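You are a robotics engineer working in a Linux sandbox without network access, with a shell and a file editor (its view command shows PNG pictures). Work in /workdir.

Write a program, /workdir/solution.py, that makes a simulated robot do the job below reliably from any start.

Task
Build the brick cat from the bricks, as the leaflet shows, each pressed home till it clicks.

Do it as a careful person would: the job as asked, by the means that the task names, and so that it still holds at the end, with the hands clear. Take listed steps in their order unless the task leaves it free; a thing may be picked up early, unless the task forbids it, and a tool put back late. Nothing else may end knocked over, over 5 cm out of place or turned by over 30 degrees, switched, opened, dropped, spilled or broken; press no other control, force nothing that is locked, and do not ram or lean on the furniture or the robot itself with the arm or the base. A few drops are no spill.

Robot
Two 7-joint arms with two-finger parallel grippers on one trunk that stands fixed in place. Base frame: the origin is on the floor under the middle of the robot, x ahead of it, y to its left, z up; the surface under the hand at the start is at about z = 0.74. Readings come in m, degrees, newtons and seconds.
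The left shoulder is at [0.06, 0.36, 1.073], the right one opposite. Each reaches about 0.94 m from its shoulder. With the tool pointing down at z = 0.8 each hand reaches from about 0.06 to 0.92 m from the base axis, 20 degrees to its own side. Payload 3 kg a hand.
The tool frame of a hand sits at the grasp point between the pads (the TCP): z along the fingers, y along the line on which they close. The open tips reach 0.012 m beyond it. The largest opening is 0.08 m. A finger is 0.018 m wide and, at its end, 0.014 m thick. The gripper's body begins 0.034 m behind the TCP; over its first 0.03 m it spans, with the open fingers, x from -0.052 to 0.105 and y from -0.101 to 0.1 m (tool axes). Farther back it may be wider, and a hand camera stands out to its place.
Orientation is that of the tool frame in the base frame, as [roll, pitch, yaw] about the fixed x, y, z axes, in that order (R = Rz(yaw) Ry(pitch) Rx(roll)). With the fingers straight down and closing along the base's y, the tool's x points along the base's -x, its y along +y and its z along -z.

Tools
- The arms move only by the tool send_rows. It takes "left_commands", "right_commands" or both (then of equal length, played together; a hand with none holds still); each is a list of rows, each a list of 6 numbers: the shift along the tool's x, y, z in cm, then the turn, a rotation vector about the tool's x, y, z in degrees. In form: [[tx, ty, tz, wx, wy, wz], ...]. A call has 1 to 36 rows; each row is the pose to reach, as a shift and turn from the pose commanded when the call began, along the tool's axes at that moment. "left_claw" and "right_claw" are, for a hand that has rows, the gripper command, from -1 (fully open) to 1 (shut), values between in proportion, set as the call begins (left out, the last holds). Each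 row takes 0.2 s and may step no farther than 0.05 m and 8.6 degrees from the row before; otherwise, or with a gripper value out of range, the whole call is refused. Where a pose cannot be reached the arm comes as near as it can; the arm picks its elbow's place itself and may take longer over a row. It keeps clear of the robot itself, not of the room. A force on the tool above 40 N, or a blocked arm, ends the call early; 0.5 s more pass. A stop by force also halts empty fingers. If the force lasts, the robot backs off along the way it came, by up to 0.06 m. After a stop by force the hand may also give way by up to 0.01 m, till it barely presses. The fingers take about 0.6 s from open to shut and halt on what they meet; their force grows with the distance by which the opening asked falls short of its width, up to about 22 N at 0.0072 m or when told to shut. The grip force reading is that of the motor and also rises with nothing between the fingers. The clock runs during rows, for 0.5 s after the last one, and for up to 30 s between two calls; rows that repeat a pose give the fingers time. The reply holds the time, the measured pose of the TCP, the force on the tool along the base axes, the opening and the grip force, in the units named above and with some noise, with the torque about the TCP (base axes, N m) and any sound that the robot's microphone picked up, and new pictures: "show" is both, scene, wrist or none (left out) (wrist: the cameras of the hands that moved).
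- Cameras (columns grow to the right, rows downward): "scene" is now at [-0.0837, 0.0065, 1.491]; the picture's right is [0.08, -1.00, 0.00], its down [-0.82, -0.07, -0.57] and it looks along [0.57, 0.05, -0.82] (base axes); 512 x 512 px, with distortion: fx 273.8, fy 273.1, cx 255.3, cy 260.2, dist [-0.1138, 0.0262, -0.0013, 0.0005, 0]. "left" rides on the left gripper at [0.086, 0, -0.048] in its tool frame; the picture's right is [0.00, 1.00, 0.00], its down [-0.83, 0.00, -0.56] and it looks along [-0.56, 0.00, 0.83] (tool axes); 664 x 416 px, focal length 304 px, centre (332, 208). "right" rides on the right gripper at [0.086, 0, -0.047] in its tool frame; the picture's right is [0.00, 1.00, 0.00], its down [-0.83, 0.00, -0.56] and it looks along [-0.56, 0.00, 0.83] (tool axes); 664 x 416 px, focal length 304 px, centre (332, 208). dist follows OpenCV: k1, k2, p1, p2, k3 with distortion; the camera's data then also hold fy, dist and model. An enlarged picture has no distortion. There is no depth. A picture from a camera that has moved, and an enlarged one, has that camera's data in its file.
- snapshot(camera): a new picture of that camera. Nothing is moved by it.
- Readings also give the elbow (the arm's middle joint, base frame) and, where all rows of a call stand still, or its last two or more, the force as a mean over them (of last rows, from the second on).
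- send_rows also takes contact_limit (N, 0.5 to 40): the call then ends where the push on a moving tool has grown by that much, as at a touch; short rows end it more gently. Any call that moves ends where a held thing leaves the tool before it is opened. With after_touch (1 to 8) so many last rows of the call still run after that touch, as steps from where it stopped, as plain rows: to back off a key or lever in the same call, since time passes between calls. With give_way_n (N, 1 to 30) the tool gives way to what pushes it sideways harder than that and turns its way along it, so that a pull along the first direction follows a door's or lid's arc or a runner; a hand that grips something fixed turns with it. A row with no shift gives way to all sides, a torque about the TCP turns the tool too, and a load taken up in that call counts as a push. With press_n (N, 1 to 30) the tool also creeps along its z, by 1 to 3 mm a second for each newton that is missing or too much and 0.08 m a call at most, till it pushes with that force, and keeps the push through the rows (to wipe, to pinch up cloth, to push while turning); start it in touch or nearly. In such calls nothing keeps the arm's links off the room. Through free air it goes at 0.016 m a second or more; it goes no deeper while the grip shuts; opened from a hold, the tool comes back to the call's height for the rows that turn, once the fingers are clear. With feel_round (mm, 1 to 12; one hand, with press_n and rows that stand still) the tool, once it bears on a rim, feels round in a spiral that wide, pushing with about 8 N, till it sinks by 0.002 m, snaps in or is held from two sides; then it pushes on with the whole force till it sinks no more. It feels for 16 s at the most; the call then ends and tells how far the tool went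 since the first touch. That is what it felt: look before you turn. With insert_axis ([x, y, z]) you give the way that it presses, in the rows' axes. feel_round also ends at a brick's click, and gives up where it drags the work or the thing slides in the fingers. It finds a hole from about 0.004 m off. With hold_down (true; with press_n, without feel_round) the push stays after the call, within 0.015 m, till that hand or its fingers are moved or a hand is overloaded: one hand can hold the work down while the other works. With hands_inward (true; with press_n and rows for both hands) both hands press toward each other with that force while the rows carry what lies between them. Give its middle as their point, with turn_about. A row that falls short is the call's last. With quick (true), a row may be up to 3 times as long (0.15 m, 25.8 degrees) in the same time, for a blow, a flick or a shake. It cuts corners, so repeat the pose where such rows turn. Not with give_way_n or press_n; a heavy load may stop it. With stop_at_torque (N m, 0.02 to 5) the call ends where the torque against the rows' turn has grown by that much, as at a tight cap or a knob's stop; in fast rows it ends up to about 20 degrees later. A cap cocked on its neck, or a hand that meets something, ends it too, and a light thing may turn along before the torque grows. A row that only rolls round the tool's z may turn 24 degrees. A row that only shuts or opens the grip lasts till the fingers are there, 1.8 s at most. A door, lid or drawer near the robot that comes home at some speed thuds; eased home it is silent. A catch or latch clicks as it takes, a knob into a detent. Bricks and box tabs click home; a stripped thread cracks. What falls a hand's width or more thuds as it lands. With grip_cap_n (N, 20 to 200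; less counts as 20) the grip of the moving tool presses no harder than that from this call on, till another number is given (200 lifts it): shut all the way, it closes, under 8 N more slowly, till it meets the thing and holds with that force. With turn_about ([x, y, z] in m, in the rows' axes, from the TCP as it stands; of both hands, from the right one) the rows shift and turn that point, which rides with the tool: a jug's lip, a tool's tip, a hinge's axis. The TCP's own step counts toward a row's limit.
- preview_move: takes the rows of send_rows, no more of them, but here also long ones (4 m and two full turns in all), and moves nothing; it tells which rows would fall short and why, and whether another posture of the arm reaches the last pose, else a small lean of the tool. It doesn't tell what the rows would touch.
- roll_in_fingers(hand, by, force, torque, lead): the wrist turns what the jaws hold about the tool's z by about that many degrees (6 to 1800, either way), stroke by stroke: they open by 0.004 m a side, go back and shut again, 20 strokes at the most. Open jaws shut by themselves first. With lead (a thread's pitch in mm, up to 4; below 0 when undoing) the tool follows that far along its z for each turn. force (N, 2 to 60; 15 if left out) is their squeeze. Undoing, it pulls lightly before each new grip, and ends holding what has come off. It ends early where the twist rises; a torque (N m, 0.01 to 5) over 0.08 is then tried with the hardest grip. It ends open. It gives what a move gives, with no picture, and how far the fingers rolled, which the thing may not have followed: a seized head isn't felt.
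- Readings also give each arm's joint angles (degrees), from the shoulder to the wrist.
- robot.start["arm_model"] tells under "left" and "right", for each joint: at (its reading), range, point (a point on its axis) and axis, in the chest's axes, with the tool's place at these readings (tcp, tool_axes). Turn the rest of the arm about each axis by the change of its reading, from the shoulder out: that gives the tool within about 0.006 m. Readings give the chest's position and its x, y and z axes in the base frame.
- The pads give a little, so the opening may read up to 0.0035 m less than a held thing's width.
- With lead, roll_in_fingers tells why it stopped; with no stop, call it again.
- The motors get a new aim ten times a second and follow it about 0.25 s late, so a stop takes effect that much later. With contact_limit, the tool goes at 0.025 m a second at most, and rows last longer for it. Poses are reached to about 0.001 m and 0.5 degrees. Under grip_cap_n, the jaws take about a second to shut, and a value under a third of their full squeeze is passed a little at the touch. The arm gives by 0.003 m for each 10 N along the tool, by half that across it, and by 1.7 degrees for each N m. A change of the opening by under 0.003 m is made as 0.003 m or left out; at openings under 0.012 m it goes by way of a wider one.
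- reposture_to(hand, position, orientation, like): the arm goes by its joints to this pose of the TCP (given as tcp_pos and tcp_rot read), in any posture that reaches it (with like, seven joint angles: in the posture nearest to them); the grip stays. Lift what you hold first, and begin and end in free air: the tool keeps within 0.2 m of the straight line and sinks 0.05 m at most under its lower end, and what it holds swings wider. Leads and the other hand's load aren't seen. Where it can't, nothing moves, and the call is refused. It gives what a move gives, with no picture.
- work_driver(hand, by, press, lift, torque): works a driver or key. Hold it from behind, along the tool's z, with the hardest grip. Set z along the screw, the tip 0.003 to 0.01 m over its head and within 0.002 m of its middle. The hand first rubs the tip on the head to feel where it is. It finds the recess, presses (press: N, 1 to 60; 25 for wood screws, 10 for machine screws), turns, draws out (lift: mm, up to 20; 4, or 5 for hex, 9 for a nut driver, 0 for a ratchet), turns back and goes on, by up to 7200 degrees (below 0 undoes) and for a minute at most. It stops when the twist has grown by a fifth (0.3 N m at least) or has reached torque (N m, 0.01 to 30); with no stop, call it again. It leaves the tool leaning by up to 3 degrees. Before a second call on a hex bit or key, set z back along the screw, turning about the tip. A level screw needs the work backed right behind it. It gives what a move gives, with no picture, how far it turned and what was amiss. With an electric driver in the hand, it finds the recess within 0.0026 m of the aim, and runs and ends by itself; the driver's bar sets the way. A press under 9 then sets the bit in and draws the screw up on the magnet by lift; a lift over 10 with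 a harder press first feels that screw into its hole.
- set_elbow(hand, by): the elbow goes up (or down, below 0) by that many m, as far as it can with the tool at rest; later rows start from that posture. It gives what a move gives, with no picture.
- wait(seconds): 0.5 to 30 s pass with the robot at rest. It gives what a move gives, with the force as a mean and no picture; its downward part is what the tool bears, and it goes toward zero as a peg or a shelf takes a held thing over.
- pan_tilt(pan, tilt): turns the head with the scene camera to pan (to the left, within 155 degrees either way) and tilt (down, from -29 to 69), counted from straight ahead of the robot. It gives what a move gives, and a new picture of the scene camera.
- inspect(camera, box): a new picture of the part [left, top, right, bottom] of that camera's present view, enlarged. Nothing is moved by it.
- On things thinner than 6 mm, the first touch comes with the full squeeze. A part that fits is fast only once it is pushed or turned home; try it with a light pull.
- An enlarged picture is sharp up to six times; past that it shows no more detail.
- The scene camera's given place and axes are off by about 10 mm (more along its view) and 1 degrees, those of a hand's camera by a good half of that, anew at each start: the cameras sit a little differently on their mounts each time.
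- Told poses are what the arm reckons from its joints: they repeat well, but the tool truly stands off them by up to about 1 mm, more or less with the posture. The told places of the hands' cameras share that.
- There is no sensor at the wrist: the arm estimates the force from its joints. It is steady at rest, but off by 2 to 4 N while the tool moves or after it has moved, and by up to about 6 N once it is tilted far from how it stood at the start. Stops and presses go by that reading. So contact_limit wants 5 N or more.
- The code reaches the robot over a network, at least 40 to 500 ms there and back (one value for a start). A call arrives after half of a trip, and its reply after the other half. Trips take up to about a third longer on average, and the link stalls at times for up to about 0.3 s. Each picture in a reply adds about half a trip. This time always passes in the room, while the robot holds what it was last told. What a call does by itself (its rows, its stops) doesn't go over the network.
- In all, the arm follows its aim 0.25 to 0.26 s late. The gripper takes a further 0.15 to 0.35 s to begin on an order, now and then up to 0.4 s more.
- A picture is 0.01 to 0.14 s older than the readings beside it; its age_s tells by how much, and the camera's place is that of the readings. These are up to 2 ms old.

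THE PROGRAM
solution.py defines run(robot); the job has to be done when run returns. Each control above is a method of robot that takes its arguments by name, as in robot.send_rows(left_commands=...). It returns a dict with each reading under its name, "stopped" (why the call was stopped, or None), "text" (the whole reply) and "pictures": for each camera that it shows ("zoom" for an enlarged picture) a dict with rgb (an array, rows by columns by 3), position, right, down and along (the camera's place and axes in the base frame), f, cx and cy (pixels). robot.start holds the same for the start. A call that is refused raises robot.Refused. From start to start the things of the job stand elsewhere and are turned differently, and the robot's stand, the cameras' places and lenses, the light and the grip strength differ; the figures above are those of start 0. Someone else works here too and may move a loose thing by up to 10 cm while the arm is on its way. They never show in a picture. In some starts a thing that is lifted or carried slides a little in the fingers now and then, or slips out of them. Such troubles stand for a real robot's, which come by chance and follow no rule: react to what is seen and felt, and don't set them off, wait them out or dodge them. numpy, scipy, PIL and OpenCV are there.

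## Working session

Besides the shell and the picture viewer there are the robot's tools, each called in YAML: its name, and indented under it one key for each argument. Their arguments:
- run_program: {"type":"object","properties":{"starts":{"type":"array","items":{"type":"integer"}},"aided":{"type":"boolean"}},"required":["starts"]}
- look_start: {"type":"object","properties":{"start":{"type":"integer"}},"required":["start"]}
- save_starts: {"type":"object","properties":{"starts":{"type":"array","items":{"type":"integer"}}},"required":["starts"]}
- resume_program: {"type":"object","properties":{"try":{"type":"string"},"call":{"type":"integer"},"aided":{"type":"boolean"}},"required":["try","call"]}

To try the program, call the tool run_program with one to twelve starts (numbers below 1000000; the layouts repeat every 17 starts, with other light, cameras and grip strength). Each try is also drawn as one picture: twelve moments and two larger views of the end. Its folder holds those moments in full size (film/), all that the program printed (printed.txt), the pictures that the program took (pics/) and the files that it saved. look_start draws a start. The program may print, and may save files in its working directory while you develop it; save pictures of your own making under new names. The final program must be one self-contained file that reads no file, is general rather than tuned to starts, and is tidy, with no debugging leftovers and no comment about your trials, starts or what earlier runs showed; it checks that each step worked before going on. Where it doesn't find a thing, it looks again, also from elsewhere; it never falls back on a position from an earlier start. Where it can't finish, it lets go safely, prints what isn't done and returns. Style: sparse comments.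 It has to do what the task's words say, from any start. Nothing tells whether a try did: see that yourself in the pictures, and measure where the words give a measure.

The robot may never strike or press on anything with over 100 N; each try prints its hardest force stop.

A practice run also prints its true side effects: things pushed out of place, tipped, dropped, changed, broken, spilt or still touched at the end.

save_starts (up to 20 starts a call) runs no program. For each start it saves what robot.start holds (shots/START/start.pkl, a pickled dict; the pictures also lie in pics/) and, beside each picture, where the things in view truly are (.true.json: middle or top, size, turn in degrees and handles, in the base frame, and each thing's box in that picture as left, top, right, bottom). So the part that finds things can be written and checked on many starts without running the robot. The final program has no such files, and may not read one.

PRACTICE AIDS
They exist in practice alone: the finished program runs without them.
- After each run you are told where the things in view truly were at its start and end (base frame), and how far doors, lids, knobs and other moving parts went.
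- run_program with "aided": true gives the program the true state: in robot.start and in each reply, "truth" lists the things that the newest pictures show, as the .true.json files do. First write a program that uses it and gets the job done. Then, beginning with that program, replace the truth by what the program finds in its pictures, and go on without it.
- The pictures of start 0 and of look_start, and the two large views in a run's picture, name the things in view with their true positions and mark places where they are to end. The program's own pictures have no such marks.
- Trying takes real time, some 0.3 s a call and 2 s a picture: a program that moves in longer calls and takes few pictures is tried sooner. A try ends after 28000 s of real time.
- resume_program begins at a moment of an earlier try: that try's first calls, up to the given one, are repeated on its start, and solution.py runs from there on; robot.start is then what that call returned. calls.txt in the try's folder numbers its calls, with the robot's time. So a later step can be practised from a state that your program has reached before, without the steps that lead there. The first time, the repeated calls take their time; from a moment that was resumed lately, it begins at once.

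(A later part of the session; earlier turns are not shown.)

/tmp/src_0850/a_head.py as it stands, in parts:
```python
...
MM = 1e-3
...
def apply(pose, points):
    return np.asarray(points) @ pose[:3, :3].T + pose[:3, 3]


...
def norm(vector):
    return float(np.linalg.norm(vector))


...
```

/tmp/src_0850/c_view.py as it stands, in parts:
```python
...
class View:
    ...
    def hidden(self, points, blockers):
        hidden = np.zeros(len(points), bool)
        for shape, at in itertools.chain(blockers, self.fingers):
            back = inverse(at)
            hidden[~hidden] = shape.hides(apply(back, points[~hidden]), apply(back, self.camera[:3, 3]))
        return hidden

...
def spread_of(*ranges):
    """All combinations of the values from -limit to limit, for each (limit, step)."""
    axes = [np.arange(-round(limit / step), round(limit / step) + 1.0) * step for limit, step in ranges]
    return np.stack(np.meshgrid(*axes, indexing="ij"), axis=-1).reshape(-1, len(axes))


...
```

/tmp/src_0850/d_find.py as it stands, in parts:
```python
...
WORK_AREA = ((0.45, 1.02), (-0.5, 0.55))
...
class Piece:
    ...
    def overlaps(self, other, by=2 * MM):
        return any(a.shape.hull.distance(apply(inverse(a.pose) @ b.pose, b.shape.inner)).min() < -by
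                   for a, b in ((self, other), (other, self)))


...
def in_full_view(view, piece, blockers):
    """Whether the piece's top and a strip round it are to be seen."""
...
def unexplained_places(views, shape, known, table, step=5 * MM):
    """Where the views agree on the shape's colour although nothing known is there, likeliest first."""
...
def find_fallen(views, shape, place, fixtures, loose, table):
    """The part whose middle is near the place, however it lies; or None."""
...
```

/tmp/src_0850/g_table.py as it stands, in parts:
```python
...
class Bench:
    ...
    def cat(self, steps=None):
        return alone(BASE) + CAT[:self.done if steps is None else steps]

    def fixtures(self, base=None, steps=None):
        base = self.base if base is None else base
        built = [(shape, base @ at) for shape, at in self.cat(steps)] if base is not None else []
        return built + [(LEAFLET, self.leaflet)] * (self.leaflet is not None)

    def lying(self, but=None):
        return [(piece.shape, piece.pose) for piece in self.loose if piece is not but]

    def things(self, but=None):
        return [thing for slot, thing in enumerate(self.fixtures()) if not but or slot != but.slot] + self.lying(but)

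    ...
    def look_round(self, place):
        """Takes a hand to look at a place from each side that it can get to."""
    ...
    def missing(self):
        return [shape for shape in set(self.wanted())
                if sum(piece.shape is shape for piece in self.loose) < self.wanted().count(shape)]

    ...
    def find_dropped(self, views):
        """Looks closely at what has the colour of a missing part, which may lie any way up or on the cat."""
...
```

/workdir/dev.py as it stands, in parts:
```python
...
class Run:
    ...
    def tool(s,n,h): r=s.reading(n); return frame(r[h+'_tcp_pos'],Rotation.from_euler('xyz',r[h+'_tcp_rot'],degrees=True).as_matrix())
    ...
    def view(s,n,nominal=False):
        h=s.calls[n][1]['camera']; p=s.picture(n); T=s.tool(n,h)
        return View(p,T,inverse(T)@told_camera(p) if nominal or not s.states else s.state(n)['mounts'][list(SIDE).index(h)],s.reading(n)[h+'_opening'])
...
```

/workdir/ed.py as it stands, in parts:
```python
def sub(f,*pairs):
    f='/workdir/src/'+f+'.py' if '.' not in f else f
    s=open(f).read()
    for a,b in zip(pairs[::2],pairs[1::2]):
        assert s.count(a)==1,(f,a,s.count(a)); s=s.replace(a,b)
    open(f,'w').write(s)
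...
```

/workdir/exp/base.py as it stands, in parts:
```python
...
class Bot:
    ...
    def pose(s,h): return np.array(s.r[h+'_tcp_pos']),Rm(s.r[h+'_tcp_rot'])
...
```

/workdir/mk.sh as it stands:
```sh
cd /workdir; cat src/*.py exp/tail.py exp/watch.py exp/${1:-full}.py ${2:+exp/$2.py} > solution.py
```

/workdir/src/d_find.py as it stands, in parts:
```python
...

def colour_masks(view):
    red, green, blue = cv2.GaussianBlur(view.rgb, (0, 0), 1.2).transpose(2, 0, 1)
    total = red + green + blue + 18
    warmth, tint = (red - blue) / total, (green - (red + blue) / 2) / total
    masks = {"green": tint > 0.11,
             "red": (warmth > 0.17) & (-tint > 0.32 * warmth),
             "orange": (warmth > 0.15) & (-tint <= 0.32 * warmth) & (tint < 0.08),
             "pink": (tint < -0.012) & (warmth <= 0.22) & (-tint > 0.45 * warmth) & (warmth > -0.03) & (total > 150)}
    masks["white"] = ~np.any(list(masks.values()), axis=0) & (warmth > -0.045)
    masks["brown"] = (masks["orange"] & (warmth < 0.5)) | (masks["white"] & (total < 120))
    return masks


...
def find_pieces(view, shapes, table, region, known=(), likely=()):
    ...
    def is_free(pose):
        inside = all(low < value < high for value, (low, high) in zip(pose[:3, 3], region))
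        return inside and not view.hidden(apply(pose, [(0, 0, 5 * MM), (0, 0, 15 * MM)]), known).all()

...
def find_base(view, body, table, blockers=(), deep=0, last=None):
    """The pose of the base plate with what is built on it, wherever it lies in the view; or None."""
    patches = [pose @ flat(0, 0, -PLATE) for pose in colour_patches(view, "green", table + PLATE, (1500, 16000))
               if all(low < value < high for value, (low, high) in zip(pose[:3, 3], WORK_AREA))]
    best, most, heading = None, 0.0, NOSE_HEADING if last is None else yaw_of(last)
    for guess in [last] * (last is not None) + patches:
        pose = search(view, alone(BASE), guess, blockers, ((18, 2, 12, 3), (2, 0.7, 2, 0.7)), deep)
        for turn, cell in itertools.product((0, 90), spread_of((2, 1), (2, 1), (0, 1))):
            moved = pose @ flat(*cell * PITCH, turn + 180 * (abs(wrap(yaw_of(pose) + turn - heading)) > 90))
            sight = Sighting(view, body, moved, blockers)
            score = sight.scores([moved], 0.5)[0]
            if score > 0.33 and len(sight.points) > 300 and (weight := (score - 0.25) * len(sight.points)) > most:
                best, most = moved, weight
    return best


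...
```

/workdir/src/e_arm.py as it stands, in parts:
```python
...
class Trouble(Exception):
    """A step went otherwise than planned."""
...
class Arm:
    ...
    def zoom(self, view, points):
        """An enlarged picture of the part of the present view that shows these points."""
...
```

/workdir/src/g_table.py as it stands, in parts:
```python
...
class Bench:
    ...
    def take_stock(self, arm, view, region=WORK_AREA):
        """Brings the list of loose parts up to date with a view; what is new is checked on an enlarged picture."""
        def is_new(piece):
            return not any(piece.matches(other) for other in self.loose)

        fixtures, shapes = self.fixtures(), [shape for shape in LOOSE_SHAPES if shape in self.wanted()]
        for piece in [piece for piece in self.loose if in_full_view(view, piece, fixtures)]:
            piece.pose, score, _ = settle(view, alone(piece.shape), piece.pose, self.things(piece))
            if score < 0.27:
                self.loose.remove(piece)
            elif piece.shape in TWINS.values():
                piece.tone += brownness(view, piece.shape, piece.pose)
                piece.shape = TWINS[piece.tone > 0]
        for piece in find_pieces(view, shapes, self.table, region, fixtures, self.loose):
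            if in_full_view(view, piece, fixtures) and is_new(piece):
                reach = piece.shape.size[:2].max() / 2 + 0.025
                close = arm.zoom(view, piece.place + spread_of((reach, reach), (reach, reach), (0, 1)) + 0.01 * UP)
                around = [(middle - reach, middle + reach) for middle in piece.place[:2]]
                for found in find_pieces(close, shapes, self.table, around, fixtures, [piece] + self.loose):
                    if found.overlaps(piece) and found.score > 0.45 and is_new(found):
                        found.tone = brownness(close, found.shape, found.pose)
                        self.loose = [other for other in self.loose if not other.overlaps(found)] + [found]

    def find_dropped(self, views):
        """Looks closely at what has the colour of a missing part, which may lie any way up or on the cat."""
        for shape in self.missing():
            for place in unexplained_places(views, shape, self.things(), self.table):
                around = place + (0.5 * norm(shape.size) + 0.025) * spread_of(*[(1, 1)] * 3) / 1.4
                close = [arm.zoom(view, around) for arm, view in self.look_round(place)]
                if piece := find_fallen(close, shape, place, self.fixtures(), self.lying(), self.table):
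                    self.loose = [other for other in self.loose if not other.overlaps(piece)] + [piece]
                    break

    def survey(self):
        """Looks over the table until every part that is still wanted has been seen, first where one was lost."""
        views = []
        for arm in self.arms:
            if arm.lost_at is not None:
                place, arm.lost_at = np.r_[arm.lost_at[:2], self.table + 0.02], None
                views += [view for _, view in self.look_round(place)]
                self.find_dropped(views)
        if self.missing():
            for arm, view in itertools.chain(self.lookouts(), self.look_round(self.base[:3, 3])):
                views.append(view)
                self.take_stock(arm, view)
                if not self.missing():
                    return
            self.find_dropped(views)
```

```bash
cd /workdir && cat src/h_build.py
```

```text
# ---------------------------------------------------------------- building

SIGHT_HEIGHT, HOVER_HEIGHT = 36 * MM, STUD_HEIGHT + 2.2 * MM
BASE_SHIFT = 0.042
# Where to aim, try after try: at the measured place, then round it.
AIMS = [radius * MM * rotation((0, 0, 144 * i))[:, 0] for i, radius in enumerate([0] * 2 + [0.9] * 5 + [1.7] * 5)]


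def studs_under(step):
    """The studs that the part of this step goes onto, in the plate's frame."""
    shape, at = CAT[step]
    studs = np.array([apply(there, (*stud, other.top)) for other, there in alone(BASE) + CAT[:step] for stud in other.studs])
    return studs[shape.solid.distance(apply(inverse(at), studs)) < 0]


def click_force(step):
    return 4 + 2.6 * len(studs_under(step))


class Builder(Bench):
    def close_in(self, arm, piece, grip):
        """Brings the hand near a part, looking twice on the way. Returns the tool pose of the grip."""
        shape = piece.shape
        arm.tried.append(piece.pose @ grip.tool)
        self.travel(arm, backed(piece.pose @ grip.tool, APPROACH), grip.opening)
        if piece.slot is not None:
            piece.pose = self.watch_base(arm, [arm.look()]) @ self.cat()[piece.slot][1]
        else:
            self.take_stock(arm, arm.look(), [(middle - 0.1, middle + 0.1) for middle in piece.place[:2]])
            if piece not in self.loose or piece.shape is not shape:
                raise Trouble(f"the {shape.name} is no longer where it was")
        arm.go(backed(piece.pose @ grip.tool, 0.031))
        before = piece.place
        piece.pose, score, _ = settle(arm.look(), alone(shape), piece.pose, self.things(piece))
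        if score < 0.27 or norm(piece.place - before) > (2.5 if piece.upright else 4.5) * MM:
            if score < 0.27 and piece in self.loose:
                self.lose(arm, piece)
            raise Trouble(f"the {shape.name} has moved")
        if self.room(piece).clearance(piece.pose @ grip.tool, grip.opening) < 0.3 * MM:
            raise Trouble(f"there is no room for the fingers at the {shape.name}")
        return piece.pose @ grip.tool

    def lose(self, arm, piece):
        """Forgets how a part lies, so that the next survey looks for it from here."""
        self.loose.remove(piece)
        arm.lost_at = piece.place

    def drag(self, arm, piece, grip, goal):
        way = goal[:3, 3] - piece.place
        tool = self.close_in(arm, piece, grip)
        self.lose(arm, piece)
        arm.lost_at = goal[:3, 3]
        arm.go(raised(tool, 5 * MM), step=0.005, contact_limit=8)
        arm.move(raised(tool, -6 * MM), step=MM, contact_limit=5)
        pressed = raised(arm.tool, -1.5 * MM)
        arm.move(pressed, shifted(pressed, way), step=0.005, contact_limit=15)
        arm.move(raised(arm.tool, 8 * MM), backed(raised(arm.tool, 8 * MM), 0.03), step=0.015)

    def pick(self, arm, piece, grip, lift=0.02):
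        """Takes a loose part, or the cat by one of its parts."""
        tool = self.close_in(arm, piece, grip)
        if tool[2, 3] - depth(finger_solids(grip.opening), tool[:3, :3]) < self.table + 2.5 * MM:
            arm.go(raised(tool, 4 * MM), step=0.005, contact_limit=8)
            arm.move(raised(tool, -4.5 * MM), step=0.8 * MM, contact_limit=5)
            tool[2, 3] = max(arm.tool[2, 3] + MM, tool[2, 3] - 3 * MM)
            arm.go(raised(tool, 2 * MM), tool, step=MM)
        else:
            arm.go(tool, step=0.005, contact_limit=8)
        self.grasp(arm, piece, grip)
        self.loose = [other for other in self.loose if other is not piece]
        arm.go(raised(arm.tool, lift), step=0.01)

    def grasp(self, arm, piece, grip):
        arm.set_opening(0)
        if not grip.width - 5.5 * MM < arm.opening < grip.opening - 7 * MM:
            arm.set_opening(grip.opening)
            raise Trouble(f"the fingers did not close well on the {piece.shape.name}")
        arm.taken = squared(piece.shape, inverse(arm.tool) @ piece.pose @ grip.tool @ inverse(grip.closed))
        arm.held = Piece(piece.shape, arm.taken, tone=piece.tone, slot=piece.slot)
        arm.width = max(grip.width, arm.opening)

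    def hand_over(self, giver):
        """Passes a part that is held upside down to the other hand, which takes it from the top. Returns that hand."""
        taker, = (arm for arm in self.arms if arm is not giver)
        load, grip = giver.held, counter_grip(giver.held, giver.width, 2 * MM)
        if not grip:
            return giver
        self.travel(giver, meeting(giver, taker, grip) @ inverse(load.pose))
        piece = Piece(load.shape, giver.tool @ load.pose, tone=load.tone)
        try:
            self.cross(taker, backed(piece.pose @ grip.tool, 0.06), min(grip.opening + 6 * MM, FULL_OPENING))
            taker.go(piece.pose @ grip.tool, step=0.005, contact_limit=8)
            self.grasp(taker, piece, grip)
        except Trouble:
            taker.move(backed(taker.tool, 0.06), step=0.015)
            raise
        self.let_go(giver)
        return taker

    def watch_held(self, arm):
        """Measures how the part sits in the fingers. Returns the pictures."""
        held, view = arm.held, arm.look()
        around = 1.35 * (held.shape.hull.corners - 0.01 * UP) + 0.01 * UP
        views = [view, arm.zoom(view, apply(arm.tool @ held.pose, around))]
        pose, score = find_held(views, held)
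        if score < 0.25:
            raise Trouble(f"the {held.shape.name} sits badly in the fingers")
        held.pose = pose
        return views

    def watch_base(self, arm, views, deep=0):
        """Measures where the cat stands, as this arm's camera sees it."""
        blockers = self.lying() + ([(arm.held.shape, arm.tool @ arm.held.pose)] if arm.held else [])
        pose = search(views[0], self.cat(), self.base, blockers, ((5, 1, 3, 1),), deep)
        pose, score = refine(views, self.cat(), pose, blockers, (3, 3, 2, 0.02, 0.02, 2))
        if score < 0.33:
            raise Trouble("the cat is not where it was")
        self.base = flat(*pose[:2, 3], self.table, yaw_of(pose))
        return pose

    def set_down(self, arm, tool):
        """Lowers what the hand holds to the table and lets go."""
        self.travel(arm, raised(tool, 0.035))
        if arm.move(raised(tool, 6 * MM), step=0.005, contact_limit=6):
            arm.touch_down(raised(tool, -3 * MM))
        piece = Piece(arm.held.shape, tool @ arm.held.pose, tone=arm.held.tone)
        if piece.upright:
            self.loose.append(Piece(piece.shape, flat(*piece.place[:2], self.table, yaw_of(piece.pose)), tone=piece.tone))
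        else:
            arm.lost_at = piece.place
        self.let_go(arm)

    def let_go(self, arm):
        arm.set_opening(min(arm.width + RELEASE, FULL_OPENING))
        arm.held = None
        arm.move(backed(arm.tool, 0.04), step=0.015)

    def way_in(self, at):
        """The sideways gap to keep on the way down, from a part that stands right beside the new one."""
        shape = CAT[self.done][0]
        for other, there in CAT[:self.done]:
            if abs(there[2, 3] - at[2, 3]) < MM and Room(0, [(other, there)]).gap(shape, at) < 2 * MM:
                return self.base[:3, :3] @ (at - there)[:3, 3] * 2 * MM / norm((at - there)[:3, 3])
        return np.zeros(3)

    def sight(self, arm, at):
        """The tool pose at which the held part would be home."""
        seen = self.watch_base(arm, self.watch_held(arm))
        home = seen @ at @ inverse(arm.held.pose)
        # One camera judges depth poorly; unless the part has slid, the heights known from taking it are better.
        ray = arm.tool[:3, :3] @ (arm.held.pose - arm.mount)[:3, 3]
        moved = arm.tool[:3, :3] @ (arm.held.pose - arm.taken)[:3, 3]
        trust = 0.75 * np.exp(-(norm(np.cross(moved, ray)) / norm(ray) / (0.9 * MM)) ** 2)
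        return shifted(home, -trust * np.clip(seen[2, 3] - self.table - moved[2], -2 * MM, 2 * MM) * ray / ray[2])

    def caught(self, arm, home):
        """Lifts the held part a little. If the cat hangs on it, it has found its studs and is pressed home."""
        touch = arm.tool
        arm.go(raised(touch, 7 * MM), step=0.003, hold=2)
        view = arm.look()
        with contextlib.suppress(Trouble):
            if self.watch_base(arm, [view], deep=9)[2, 3] - self.table < 2.5 * MM:
                return False
        arm.move(touch, step=0.002, contact_limit=6)
        self.press(arm, home)
        return True

    def attach(self, arm, at):
        """Lines the held part up over its studs and presses it home."""
        shape = arm.held.shape
        self.travel(arm, raised(self.base @ at @ inverse(arm.held.pose), SIGHT_HEIGHT))
        home = self.sight(arm, at)
        if arm.slack(home) < -2 * MM or self.room().clearance(home, arm.width + RELEASE) < -0.5 * MM:
            raise Trouble(f"the {shape.name} cannot be set on as it is held")
        aside = shifted(home, self.way_in(at))
        arm.go(raised(aside, 0.03), hold=0)
        arm.go(raised(aside, HOVER_HEIGHT + 3 * MM), step=0.005, contact_limit=8)
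        for aim in AIMS:
            arm.hover(shifted(home, aim + HOVER_HEIGHT * UP))
            if self.seat(arm, home) or self.caught(arm, home):
                return
            home = self.sight(arm, at)
        raise Trouble(f"the {shape.name} does not go onto its studs")

    def seat(self, arm, home):
        """Lets the part find its studs under a light push and presses it on. Returns whether it is on."""
        def height():
            return arm.tool[2, 3] - home[2, 3]

        before = arm.clicks
        arm.push(LIGHT_PUSH)
        for radius in MM * np.array([0] * bool(height() < 3.4 * MM) + [1.2, 2.2]):
            if radius:
                arm.feel(radius)
            arm.push(6.5)
            # Small parts stand out over the cat's neck, which a hard push beside the studs would prise open.
            if arm.clicks <= before and (height() < 2.8 * MM or len(studs_under(self.done)) > 2):
                self.press(arm, home)
            if arm.clicks > before or height() < 2 * MM:
                return True
            arm.push(LIGHT_PUSH)
        return False

    def press(self, arm, home):
        """Presses fully; a part that sinks without a click is pressed harder and rocked."""
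        before, force, touch = arm.clicks, click_force(self.done), arm.tool[2, 3]
        arm.push(force, slant=0.2)
        if arm.clicks <= before and arm.tool[2, 3] < max(touch - MM, home[2, 3] + 2.6 * MM):
            arm.push(min(1.2 * force, 30), slant=0.2)
            if arm.clicks <= before:
                arm.rock(force)

    def is_on(self, arm):
        """Whether the hand's camera shows the newest part in its place."""
        view, (shape, at) = arm.look(), self.cat()[-1]
        try:
            there = self.watch_base(arm, [view]) @ at
        except Trouble:
            return False
        others = self.things(Piece(shape, there, slot=self.done))
        pose, score = refine([view], alone(shape), there, others, (1, 1, 0.3, 0.3, 0.3, 1))
        return score > 0.35 and norm((pose - there)[:3, 3]) < 1.5 * MM

    def open_joints(self):
        return self.done - sum(arm.clicks for arm in self.arms)

    def firm_up(self):
        """Presses on the cat's topmost parts with shut fingers, the newest first, while a joint is heard to be open."""
        for step in range(self.done)[::-1]:
            shape, at = CAT[step]
            middle = studs_under(step).mean(axis=0)
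            spot = np.r_[middle[:2], at[2, 3] + shape.top + TIP]
            if shape.sloped:
                spot[:2] = apply(at, (*shape.studs[0], 0))[:2]
            tools = [self.base @ frame(spot + shift, tool_axes(heading)) for heading in (0, 90, 180, 270)
                     for shift in MM * spread_of((4, 4), (4, 4), (0, 1))]
            room = self.room()
            cost, arm, tool = min(((strain(arm, room, raised(tool, 5 * MM), 0) + norm(tool[:3, 3] - apply(self.base, spot)) / MM,
                                    arm, tool) for arm in self.arms for tool in tools), key=lambda choice: choice[0])
            if self.open_joints() > 0 and cost < np.inf:
                planned = self.base
                self.travel(arm, raised(tool, 0.05), 0)
                tool = self.watch_base(arm, [arm.look()]) @ inverse(planned) @ tool
                arm.go(raised(tool, 6 * MM), step=0.005, contact_limit=8)
                arm.push(6.5)
                arm.push(min(1.2 * click_force(step), 30), slant=0.2)
                arm.push(LIGHT_PUSH)
                arm.go(raised(arm.tool, 0.03), step=0.015)

    def next_piece(self, shape, among):
        """Of like parts the one nearest to the cat goes first, before the cat can get in its way."""
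        return min((piece for piece in among if piece.shape is shape), default=None,
                   key=lambda piece: norm(piece.place - self.base[:3, 3]))

    def plan_step(self, piece, step, base, others):
        things = self.fixtures(base, step) + [(other.shape, other.pose) for other in others if other is not piece]
        if piece.upright:
            return plan_move(self.arms, piece, turns_of(piece.shape, base @ CAT[step][1]), Room(self.table, things))

    def free_spots(self, shape, near, base, but=None, gap=0.027):
        """Poses on the table, nearest first, that are well clear of everything and in easy reach."""
        room = Room(self.table, self.things(but) + self.fixtures(base, len(CAT)))
        places = [np.array([x, side * y]) for x in np.arange(0.58, 0.79, 0.02) for y in np.arange(0.12, 0.37, 0.02)
                  for side in SIDE.values()]
        for place in sorted(places, key=lambda place: norm(place - near[:2, 3])):
            for turn in (0, 30, -30, 60, -60, 90):
                spot = flat(*place, self.table, yaw_of(near) + turn)
                if room.gap(shape, spot) > gap:
                    yield spot

    def good_spots(self, piece, step, base):
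        """Free spots from which the part can go straight onto the cat."""
        others = [other for other in self.loose if other is not piece]
        return (spot for spot in self.free_spots(piece.shape, piece.pose, base, piece)
                if (onward := self.plan_step(Piece(piece.shape, spot), step, base, others)) and onward.cost < 9)

    def open_places(self, piece):
        """Places with room for a leaning hand, well within the table, the most open first."""
        things = self.things(piece)
        tall = Room(self.table, self.fixtures()).points[::5, :2]
        low = Room(self.table, things).points[::5, :2]
        places = [np.array([x, side * y]) for x in np.arange(0.62, 0.73, 0.025) for y in np.arange(0.1, 0.33, 0.025)
                  for side in SIDE.values()]

        def openness(place):
            room = min(np.linalg.norm(low - place, axis=1).min(), np.linalg.norm(tall - place, axis=1).min() - 0.04, 0.11)
            return room - 0.05 * norm(place - piece.place[:2])

        return sorted(places, key=openness, reverse=True)[:30:2]

    def bring_out(self, piece, step, base, cat_first):
        """Gets a part that cannot go straight onto the cat nearer to that: by carrying it, sliding it, or moving the cat."""
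        room, places = self.room(piece), self.open_places(piece)
        if piece.upright:
            spots = list(itertools.islice(self.good_spots(piece, step, base), 0, 60, 3))
            plan = plan_move(self.arms, piece, spots, room, slanted=True)
        else:
            plan = plan_turn(self.arms, piece, places, room)
        beside_cat = BASE.solid.distance(apply(inverse(self.base), apply(piece.pose, piece.shape.middle)) * (1, 1, 0)) > 0
        slide = not plan and beside_cat and plan_drag(self.arms, piece, places, room)
        if plan:
            self.pick(plan.arm, piece, plan.grip)
            if plan.goal is None:
                arm = self.hand_over(plan.arm)
                self.set_down(arm, self.way_down(arm))
            else:
                self.set_down(plan.arm, plan.goal @ inverse(plan.arm.held.pose) if piece.upright else plan.goal)
        elif beside_cat and (cat_first or not slide) and self.shift_cat(self.sites_away_from(piece)):
            self.lose(self.arms[0], piece)
        elif slide:
            self.drag(slide.arm, piece, slide.grip, slide.goal)
        else:
            raise Trouble(f"the {piece.shape.name} cannot be reached")
        self.survey()

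    def sites_away_from(self, piece):
        """Places for the cat that leave more room round the part and can be got to in a straight line, best first."""
        def room_left(site):
            along, aside, _ = apply(inverse(site), apply(piece.pose, piece.shape.middle))
            return min(np.hypot(max(abs(along) - 3 * PITCH, 0), aside), 0.14) - 0.2 * norm((site - self.base)[:2, 3])

        def is_clear(site):
            way = [shifted(self.base, share * (site - self.base)[:3, 3]) for share in np.linspace(0.15, 1, 7)]
            return all(room.gap(BASE, at) > min(room.gap(BASE, self.base) - MM, 5 * MM) for room in rooms for at in way)

        rooms = [Room(self.table, [thing]) for thing in self.things()[len(self.cat()):]]
        sites = [shifted(self.base, shift) for shift in spread_of((0.09, 0.015), (0.09, 0.015), (0, 1))]
        sites = [site for site in sites if site[0, 3] > 0.59 and self.reach_over(site) > -10 * MM and
                 room_left(site) > room_left(self.base) + 8 * MM]
        return itertools.islice(filter(is_clear, sorted(sites, key=room_left, reverse=True)), 8)

    def reach_over(self, base):
        """How much farther both arms could stretch over any part of a cat that stands there."""
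        tools = [frame(apply(base, at[:3, 3]) + 0.018 * UP, tool_axes(0)) for _, at in CAT]
        return min(arm.slack(tool) for arm in self.arms for tool in tools)

    def building_site(self):
        """Where the plate should lie for both hands to reach all of the cat: here, or a little nearer."""
        if self.reach_over(self.base) > (-10 if self.done else 11) * MM:
            return self.base
        shifts = sorted(spread_of((BASE_SHIFT, 0.007), (BASE_SHIFT, 0.007), (0, 1)), key=norm)
        sites = [shifted(self.base, shift) for shift in shifts if norm(shift) <= BASE_SHIFT]
        return max(sites, key=lambda site: min(self.reach_over(site), 0.022))

    def in_the_way(self, site):
        """The first part that has fallen over, lies out of reach, or would be cut off by the cat; with its step."""
        left, steps = list(self.loose), []
        for step in range(self.done, len(CAT)):
            if piece := self.next_piece(CAT[step][0], left):
                steps.append((piece, step, list(left)))
                left.remove(piece)
        plate = Room(self.table, [(BASE, site)])
        for piece, step, others in sorted(steps, key=lambda entry: entry[0].upright):
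            crowded = site is not self.base and plate.gap(piece.shape, piece.pose) < 8 * MM
            if crowded or not self.plan_step(piece, step, site, others):
                return piece, step

    def shift_cat(self, sites):
        """Moves the cat to the first of the sites that it can, by its plate or else by a firmly joined part."""
        slots = [0] + [step + 1 for step in range(self.done)[::-1] if len(studs_under(step)) > 2]
        for site, slot in itertools.product(sites, slots):
            shape, at = self.cat()[slot]
            handle = Piece(shape, self.base @ at, slot=slot)
            if plan := plan_move(self.arms, handle, [site @ at], self.room(handle), slanted=not self.done):
                arm = plan.arm
                self.pick(arm, handle, plan.grip, lift=3 * MM)
                arm.go(raised(site @ at @ inverse(arm.held.pose), 2 * MM), step=0.004, contact_limit=8)
                arm.touch_down(raised(arm.tool, -4 * MM))
                self.base = site
                self.let_go(arm)
                self.watch_base(arm, [arm.look()])
                return True
        return False

    def prepare(self):
        """Clears the way for all remaining steps."""
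        for attempt in range(12):
            site = self.building_site()
            if not (blocked := self.in_the_way(site)):
                if site is not self.base:
                    self.shift_cat([site])
                return
            self.bring_out(*blocked, site, cat_first=attempt % 3 == 2)

    def add_next(self):
        shape = CAT[self.done][0]
        if not (piece := self.next_piece(shape, self.loose)):
            raise Trouble(f"the {shape.name} is not to be seen")
        if not (plan := self.plan_step(piece, self.done, self.base, self.loose)):
            raise Trouble(f"the {shape.name} cannot be taken as it lies")
        arm, at, open_before = plan.arm, inverse(self.base) @ plan.goal, self.open_joints()
        on_its_studs = piece.matches(Piece(shape, raised(plan.goal, 2 * MM)))
        self.pick(arm, piece, plan.grip, lift=0 if on_its_studs else 0.02)
        if not (on_its_studs and self.caught(arm, self.base @ at @ inverse(arm.held.pose))):
            self.attach(arm, at)
        arm.push(LIGHT_PUSH)
        self.let_go(arm)
        self.done += 1
        if not self.is_on(arm) and self.open_joints() > open_before:
            self.done -= 1
            arm.lost_at = arm.tool[:3, 3]
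            raise Trouble(f"the {shape.name} did not stay in its place")
        arm.tried.clear()
        if self.open_joints() > max(0, open_before):
            self.firm_up()

    def free_hands(self):
        """Lifts the hands off the work and puts whatever they still hold back on the table."""
        for arm in self.arms:
            if arm.held and arm.held.slot is not None:
                self.let_go(arm)
            if arm.tool[2, 3] < self.table + 0.17:
                arm.move(raised(arm.tool, 0.035), step=0.015)
            if arm.held:
                self.set_down(arm, self.way_down(arm))

    def way_down(self, arm):
        """The tool pose at which to put down what the hand holds."""
        piece, room = Piece(arm.held.shape, arm.tool @ arm.held.pose), self.room()
        step = self.done + self.wanted().index(piece.shape)
        spots = itertools.chain(self.good_spots(piece, step, self.base), self.free_spots(piece.shape, piece.pose, self.base))
        for spot in spots if arm.held.pose[2, 2] < -0.85 else ():
            if strain(arm, room, spot @ inverse(arm.held.pose), arm.width + RELEASE) < 3:
                return spot @ inverse(arm.held.pose)
        if (tool := plan_release(arm, arm.held, self.open_places(piece), room, arm.tool)) is None:
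            raise Trouble(f"there is no room to put down the {piece.shape.name}")
        return tool

    def find_cat(self):
        for _, view in self.lookouts():
            if (pose := find_base(view, self.cat(), self.table, self.lying(), last=self.base)) is not None:
                pose, _ = refine([view], self.cat(), pose, self.lying(), (2, 2, 0.5, 0.02, 0.02, 2))
                self.base = flat(*pose[:2, 3], self.table, yaw_of(pose))
                return
        raise Trouble("the cat is not to be seen")

    def work(self):
        if not self.calibrated:
            self.get_bearings()
        else:
            self.free_hands()
            self.find_cat()
        self.survey()
        self.prepare()
        while self.done < len(CAT):
            self.add_next()

    def park(self):
        for arm in self.arms:
            self.go_home(arm)


def run(robot):
    builder = Builder(robot)
    setbacks = []
    while setbacks.count(builder.done) < 8:
        try:
            builder.work()
            break
        except (Trouble, robot.Refused) as trouble:
            print(f"Step {builder.done + 1}: {trouble}.")
            setbacks.append(builder.done)
    try:
        builder.free_hands()
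        builder.park()
    except (Trouble, robot.Refused) as trouble:
        print(f"While clearing the hands: {trouble}.")
    if builder.done < len(CAT):
        print("Not done: still to be put on are " + ", ".join(shape.name for shape in builder.wanted()) + ".")
    else:
        print("The cat is built.")
```

```bash
cd /workdir && grep -n "lost_at" -r --include=*.py . | grep -v "^./runs" | grep -v solution.py; cat exp/slip.py exp/watch.py exp/tail.py exp/cont.py; cat ed.py
```

```text
./src/h_build.py:48:        arm.lost_at = piece.place
./src/h_build.py:54:        arm.lost_at = goal[:3, 3]
./src/h_build.py:132:            arm.lost_at = piece.place
./src/h_build.py:403:            arm.lost_at = arm.tool[:3, 3]
./src/g_table.py:194:            if arm.lost_at is not None:
./src/g_table.py:195:                place, arm.lost_at = np.r_[arm.lost_at[:2], self.table + 0.02], None
./src/e_arm.py:23:        self.held = self.taken = self.lost_at = None
./src/e_arm.py:74:            shape, self.held, self.lost_at = self.held.shape, None, self.tool[:3, 3]
RNG = np.random.default_rng()
DROPS = set(RNG.choice(13, 2, replace=False).tolist())
ARMED = []
real_send, real_attach = Arm.send, Builder.attach
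def attach(b, arm, at):
    if b.done in DROPS:
        DROPS.discard(b.done); ARMED.append(1)
    return real_attach(b, arm, at)
def send(arm, rows, opening=None, **o):
    if ARMED and arm.held and len(rows) >= 5 and not o and opening is None:
        ARMED.clear()
        k = int(np.clip(RNG.uniform(.35, 1.1) * len(rows), 2, len(rows) - 2))
        real_send(arm, rows[:k])
        d = np.r_[(np.array(rows[k]) - rows[k - 1])[:3], 0, 0, 0] / 3
        d[:3] = rotation(-np.array(rows[k - 1][3:])) @ d[:3]; d[2] = 0
        real_send(arm, [d * i for i in (1, 2, 3, 4)], min(arm.width + 8 * MM, .08))
        say(arm.robot, 'DROP', arm.held.shape.name, arm.tool[:3, 3])
        return real_send(arm, np.zeros((3, 6)), 0)
    return real_send(arm, rows, opening, **o)
Arm.send, Builder.attach = send, attach
def watch_all(p):
    watch(p, None, 'find_leaflet', lambda r, *a: f'{pp(r[0] @ flat(0,.0965,0))} {r[1]:.2f}')
    watch(p, None, 'find_base', lambda r, *a: 'None' if r is None else pp(r))
    watch(p, None, 'fit_mount', lambda r, *a: f'{six(r[0])} {pp(r[1])} {r[2]:.2f}')
    watch(p, None, 'refine', lambda r, v, b, *a: None if a[2][3] == 6 else f'{b[0][0].name} x{len(b)} {r[1]:.2f}')
    watch(p, Bench, 'take_stock', lambda r, b, *a: f'{len(b.loose)} {[s.name for s in b.missing()][:3]}')
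    watch(p, Bench, 'survey', lambda r, b: '; '.join(f'{q.shape.name} {pp(q.pose)} {q.score:.2f}' for q in b.loose))
    watch(p, Builder, 'pick', lambda r, b, arm, q, g: f'{arm.name} {q.shape.name} {pp(q.pose)} grip {g.tool[:3,3]/MM} {arm.coordinates(q.pose@g.tool)[3:]} op {arm.opening} held {arm.held.pose[:3,3]/MM}')
    watch(p, Builder, 'watch_held', lambda r, b, arm: f'{arm.held.pose[:3,3]/MM} {turn_of(arm.tool@arm.held.pose@flat(0,0,0,-yaw_of(arm.tool@arm.held.pose)))[:2]} yaw {wrap(yaw_of(arm.held.pose),90):.2f}')
    watch(p, Builder, 'watch_base', lambda r, b, arm, *v: f'{pp(r)} {turn_of(r@flat(0,0,0,-yaw_of(r)))[:2]}')
    watch(p, Builder, 'set_down', lambda r, b, arm, g: pp(g))
    watch(p, Builder, 'shift_cat', lambda r, b, g: f'{r} {pp(b.base)}')
    watch(p, None, 'find_fallen', lambda r, v, s, pl, *a: f'{s.name} near {pl} views {len(v)} ' + (f'{apply(r.pose, s.middle)/MM} up {r.pose[:3,2]} {r.score:.2f}' if r else 'None'))
    watch(p, None, 'plan_turn', lambda r, a, q, *k: r and f'{r.arm.name} cost {r.cost:.1f} w {r.grip.width*1e3:.0f} pick {r.arm.coordinates(q.pose@r.grip.tool)[3:]} ' + ('HANDOVER' if r.goal is None else f'put {r.goal[:3,3]/MM} {r.arm.coordinates(r.goal)[3:]} up {(r.goal@inverse(r.grip.tool))[2,:3]}') or 'None')
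    watch(p, None, 'plan_drag', lambda r, a, q, *k: r and f'{r.arm.name} cost {r.cost:.1f} at {r.arm.coordinates(q.pose@r.grip.tool)} to {pp(r.goal)}' or 'None')
    watch(p, Arm, 'unwind', lambda r, arm: f'{arm.name} {p.log[p.n][0]} {p.log[p.n][2].get(arm.name + "_joint angles")} {pp(arm.tool)}')
    watch(p, Builder, 'hand_over', lambda r, b, g: f'{r.name} op {r.opening} held {six(r.held.pose)} joints {[p.log[p.n][2][h + "_joint angles"] for h in SIDE]}')
    watch(p, Builder, 'drag', lambda r, *a: 'done')
    def keep(r, b, *a): STATES[p.n] = state(b); return f'STATE done {b.done}'
    for n in ('prepare', 'add_next'): watch(p, Builder, n, keep)
    watch(p, Builder, 'get_bearings', keep); watch(p, Builder, 'pick', keep)
    H = {}
    def sighted(r, b, arm, at): H['home'] = r; STATES[p.n] = dict(state(b), home=r, at=at, arm=arm.name); return f'home {pp(r)} slack {arm.slack(r)*1e3:.0f} heading {arm.coordinates(r)[5]:.0f}'
    watch(p, Builder, 'sight', sighted)
    off = lambda arm: (arm.tool - H.get('home', arm.tool))[:3, 3] / MM
    watch(p, Arm, 'hover', lambda r, arm, g: f'{off(arm)} {turn_of(inverse(H["home"]) @ arm.tool)} F {arm.force}')
    watch(p, Arm, 'push', lambda r, arm, f: f'{f:.0f}N {off(arm)} F {arm.force} {p.log[p.n][2].get("heard", "")}')
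    watch(p, Arm, 'feel', lambda r, arm, f: f'{f/MM:.1f}')
    watch(p, Builder, 'caught', lambda r, *a: f'{r}')
    watch(p, Builder, 'is_on', lambda r, *a: f'{r} {[l for l in LOG if "refine" in l][-1].split()[-1]}')
    watch(p, Arm, 'rock', lambda r, arm, f: f'{off(arm)} {p.log[p.n][2].get("heard", "")}'); watch(p, Builder, 'firm_up', lambda r, b: f'open {b.open_joints()}')
    watch(p, Builder, 'work', lambda r, b: 'finished')


import pickle, time, traceback, os
np.set_printoptions(precision=2, suppress=True, linewidth=200)
class Enough(BaseException): pass
class Proxy:
    limit = 1e9
    def __init__(s, robot, n=0):
        s._r, s.start, s.Refused, s.n, s.log = robot, robot.start, robot.Refused, n, {}
        s.log[n] = ('start', {}, s.strip(robot.start))
    def strip(s, r):
        r = dict(r); r['pictures'] = {k: {a: b for a, b in p.items() if a != 'rgb'} for k, p in (r.get('pictures') or {}).items()}; return r
    def __getattr__(s, name):
        def call(**kw):
            if s.n > s.limit: raise Enough
            r = getattr(s._r, name)(**kw); s.n += 1; s.log[s.n] = (name, kw, s.strip(r))
            extra = [l for l in r['text'].split('\n') if l.startswith(('heard', 'stopped', 'the ')) or 'reach' in l or 'short' in l]
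            if extra: say(s, name, extra)
            return r
        return call
LOG = []
def say(p, *a):
    LOG.append(f'[{p.n}] ' + ' '.join(str(x) for x in a))
def pp(P): return f'({P[0,3]*1e3:.1f},{P[1,3]*1e3:.1f},{P[2,3]*1e3:.1f}|{yaw_of(P):.1f})'
def six(P): return np.r_[P[:3, 3] / MM, turn_of(P)]
def state(b):
    return dict(table=b.table, base=b.base, leaflet=b.leaflet, done=b.done, loose=[(p.shape.name, p.pose, p.score) for p in b.loose],
                mounts=[a.mount for a in b.arms], clicks=[a.clicks for a in b.arms], widths=[a.width for a in b.arms], held=[a.held and (a.held.shape.name, a.held.pose) for a in b.arms])
def restore(b, d):
    S = {s.name: s for s in LOOSE_SHAPES + [BASE]}
    b.table, b.base, b.leaflet, b.done = d['table'], d['base'], d['leaflet'], d['done']
    b.loose = [Piece(S[n], P, sc, tone=0.2 if 'brown' in n else -0.2) for n, P, sc in d['loose']]
    b.calibrated = True
    for a, c, w in zip(b.arms, d.get('clicks', (d['done'], 0)), d.get('widths', (0, 0))): a.clicks, a.width = c, w
    for a, m, h in zip(b.arms, d['mounts'], d['held']): a.mount = m; a.held = h and Piece(S[h[0]], h[1]); a.taken = h and h[1]
STATES = {}
def watch(p, owner, name, show):
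    f = getattr(owner, name) if owner else globals()[name]
    def g(*a, **k):
        t = time.time()
        try: r = f(*a, **k)
        except Trouble as e:
            say(p, name, 'TROUBLE', e); raise
        m = show(r, *a)
        if m is not None: say(p, name, f'{time.time()-t:.0f}s', m)
        return r
    if owner: setattr(owner, name, g)
    else: globals()[name] = g
def harness(robot, job, n=0):
    p = Proxy(robot, n); t = time.time()
    try: job(p)
    except Enough: print('(stopped by the call limit)')
    except BaseException: say(p, traceback.format_exc()); print(traceback.format_exc()[-900:])
    finally:
        say(p, f'real {time.time()-t:.0f}s cpu {time.process_time():.0f}s')
        pickle.dump(dict(calls=p.log, states=STATES), open('log.pkl', 'wb')); open('log.txt', 'w').write('\n'.join(LOG) + '\n')
real_run, real_init, real_next = run, Builder.__init__, Builder.add_next
def run(robot):
    d = pickle.load(open(f'/workdir/runs/{RUN}/log.pkl', 'rb')); t = robot.start['time_s']
    n = min((k for k in d['calls'] if 'time_s' in d['calls'][k][2]), key=lambda k: abs(d['calls'][k][2]['time_s'] - t))
    st = d['states'][max(k for k in d['states'] if k <= n)]
    def init(b, p):
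        real_init(b, p); restore(b, st); globals().get('tweak', lambda b: 0)(b)
    def add_next(b):
        if b.done >= st['done'] + STEPS: raise Enough
        real_next(b)
    Builder.__init__, Builder.add_next = init, add_next
    def job(p):
        watch_all(p); p.limit = n + CALLS
        try: real_run(p)
        except Enough: pass
        print('\n'.join(' '.join(l.split()).replace('[ ', '[')[:170] for l in LOG if not any(w in l for w in ('send_rows', 'refine', 'STATE', 'take_stock', 'survey', 'find_base', 'hover', ' push ', 'watch_', 'sight', 'work TROUBLE'))))
    harness(robot, job, n)
def sub(f,*pairs):
    f='/workdir/src/'+f+'.py' if '.' not in f else f
    s=open(f).read()
    for a,b in zip(pairs[::2],pairs[1::2]):
        assert s.count(a)==1,(f,a,s.count(a)); s=s.replace(a,b)
    open(f,'w').write(s)
def cut(f,a,b,new):
    f='/workdir/src/'+f+'.py' if '.' not in f else f
    s=open(f).read(); assert s.count(a)==1,(a,s.count(a)); i=s.index(a); j=s.index(b,i) if b else len(s)
    open(f,'w').write(s[:i]+new+s[j:])
```

```bash
cd /workdir && cp -r src /tmp/src_1025 && cat > /tmp/e.py <<'EOF'
from ed import *
sub('e_arm', 'self.held = self.taken = self.lost_at = None', 'self.held = self.taken = self.lost = None',
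'''            shape, self.held, self.lost_at = self.held.shape, None, self.tool[:3, 3]
            raise Trouble(f"the {shape.name} slipped out of the fingers")''',
'''            self.held, self.lost = None, Piece(self.held.shape, self.tool)
            raise Trouble(f"the {self.lost.shape.name} slipped out of the fingers")''')
sub('h_build', '        arm.lost_at = piece.place\n\n    def drag', '        arm.lost = piece\n\n    def drag',
 'arm.lost_at = goal[:3, 3]', 'arm.lost = Piece(piece.shape, goal)',
 '            arm.lost_at = piece.place\n', '            arm.lost = piece\n',
 'arm.lost_at = arm.tool[:3, 3]', 'arm.lost = Piece(shape, arm.tool)')
sub('g_table', '''    def find_dropped(self, views):
        """Looks closely at what has the colour of a missing part, which may lie any way up or on the cat."""
        for shape in self.missing():
            for place in unexplained_places(views, shape, self.things(), self.table):
                around = place + (0.5 * norm(shape.size) + 0.025) * spread_of(*[(1, 1)] * 3) / 1.4
                close = [arm.zoom(view, around) for arm, view in self.look_round(place)]
                if piece := find_fallen(close, shape, place, self.fixtures(), self.lying(), self.table):
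                    self.loose = [other for other in self.loose if not other.overlaps(piece)] + [piece]
                    break
''', '''    def find_dropped(self, shape, views):
        """Looks closely at what has the colour of a missing part, which may lie any way up or on the cat."""
        for place in unexplained_places(views, shape, self.things(), self.table):
            around = place + (0.5 * norm(shape.size) + 0.025) * spread_of(*[(1, 1)] * 3) / 1.4
            close = [arm.zoom(view, around) for arm, view in self.look_round(place)]
            if piece := find_fallen(close, shape, place, self.fixtures(), self.lying(), self.table):
                self.loose = [other for other in self.loose if not other.overlaps(piece)] + [piece]
                return
''', '''            if arm.lost_at is not None:
                place, arm.lost_at = np.r_[arm.lost_at[:2], self.table + 0.02], None
                views += [view for _, view in self.look_round(place)]
                self.find_dropped(views)
''', '''            lost, arm.lost = arm.lost, None
            if lost and lost.shape in self.missing():
                views += [view for _, view in self.look_round(np.r_[lost.place[:2], self.table + 0.02])]
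                self.find_dropped(lost.shape, views)
''', '''                    return
            self.find_dropped(views)''', '''                    return
            for shape in self.missing():
                self.find_dropped(shape, views)''',
'''        for piece in [piece for piece in self.loose if in_full_view(view, piece, fixtures)]:
''', '''        for piece in [piece for piece in self.loose if within(region, piece.pose) and in_full_view(view, piece, fixtures)]:
''')
sub('d_find', '''def colour_masks(view):''', '''def within(region, pose):
    return all(low < value < high for value, (low, high) in zip(pose[:3, 3], region))


def colour_masks(view):''',
'''        inside = all(low < value < high for value, (low, high) in zip(pose[:3, 3], region))
        return inside and not view.hidden(apply(pose, [(0, 0, 5 * MM), (0, 0, 15 * MM)]), known).all()''',
'''        return within(region, pose) and not view.hidden(apply(pose, [(0, 0, 5 * MM), (0, 0, 15 * MM)]), known).all()''',
'''               if all(low < value < high for value, (low, high) in zip(pose[:3, 3], WORK_AREA))]''',
'''               if within(WORK_AREA, pose)]''')
EOF
PYTHONPATH=. python /tmp/e.py && sh mk.sh && (time OMP_NUM_THREADS=1 python fake.py 3 seed=1 drop=.02 2>&1 | tail -12); awk 'length > 120 {print FILENAME": "FNR": "length}' src/*.py
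```

```text
Step 6: the red 2x2 plate slipped out of the fingers.
Step 6: the red 2x2 plate slipped out of the fingers.
Step 6: the red 2x2 plate slipped out of the fingers.
Step 6: the red 2x2 plate slipped out of the fingers.
Step 13: the brown sloped brick slipped out of the fingers.
The cat is built.
== 3: built 13 calls 667 pics 245 sim 1000s real 327s base moved 81 ['[185] drop red 2x2 plate', '[228] drop red 2x2 plate', '[265] drop red 2x2 plate', '[307] drop red 2x2 plate', '[474] drop brown sloped brick', '[516] HIT left 0 [0.63 0.02 0.78] 5']
src/b_parts.py: 167: 124
src/d_find.py: 127: 123
src/d_find.py: 225: 125
src/d_find.py: 246: 129
src/d_find.py: 306: 122
src/f_plan.py: 22: 131
src/f_plan.py: 49: 130
src/f_plan.py: 55: 125
src/f_plan.py: 56: 127
src/f_plan.py: 159: 125
src/f_plan.py: 173: 121
src/f_plan.py: 205: 123
src/g_table.py: 8: 122
src/g_table.py: 81: 121
src/g_table.py: 163: 123
src/h_build.py: 14: 125
src/h_build.py: 130: 122
src/h_build.py: 240: 129
src/h_build.py: 288: 122
src/h_build.py: 294: 125
src/h_build.py: 301: 122
src/h_build.py: 423: 125
real	5m27.547s
user	5m25.935s
sys	0m1.467s
```

```bash
cd /workdir && grep -n "HIT" fake.py; awk -F'[][]' '$2>=470 && $2<=540' /tmp/fake3/log.txt | grep -v refine | cut -c1-220 | head -50
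```

```text
5:SH={'green base plate':BASE,'white two-by-two brick':WHITE_2X2,'white one-by-two brick':WHITE_1X2,'orange two-by-six brick':ORANGE_2X6,'orange two-by-four brick':ORANGE_2X4,'orange two-by-three brick':ORANGE_2X3,'red two-by-two building plate':RED_PLATE,'brown one-by-two brick':BROWN_1X2,'brown one-by-two sloped brick':BROWN_SLOPE,'pink one-by-two building tile':PINK_TILE}
111:                    if not contact_limit or k==4 or k<4: s.note('HIT',h,k,T[:3,3].round(3),contact_limit)
[473] pick 1s left brown sloped brick (647.8,184.2,739.4|103.1) grip [-5.  0. 20.] [  0.    -0.   -76.95] op 0.014499999999999999 held [ 4.35 -0.   19.98]
[473] pick 1s STATE done 12
[474] add_next TROUBLE the brown sloped brick slipped out of the fingers
[474] work TROUBLE the brown sloped brick slipped out of the fingers
[477] find_base 3s (670.4,-33.3,739.4|-107.9)
[510] find_fallen 17s brown sloped brick near [0.63 0.01 0.75] views 6 [626.81  12.81 751.12] up [ 0. -0.  1.] 0.70
[510] survey 19s brown sloped brick (626.8,12.8,739.4|-122.3) 0.70
[510] plan_drag 3s left cost 2.2 at [   0.63    0.02    0.78  -28.28  -33.71 -220.  ] to (618.1,62.1,739.4|-122.3)
[512] take_stock 0s 1 []
[518] drag 1s done
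```

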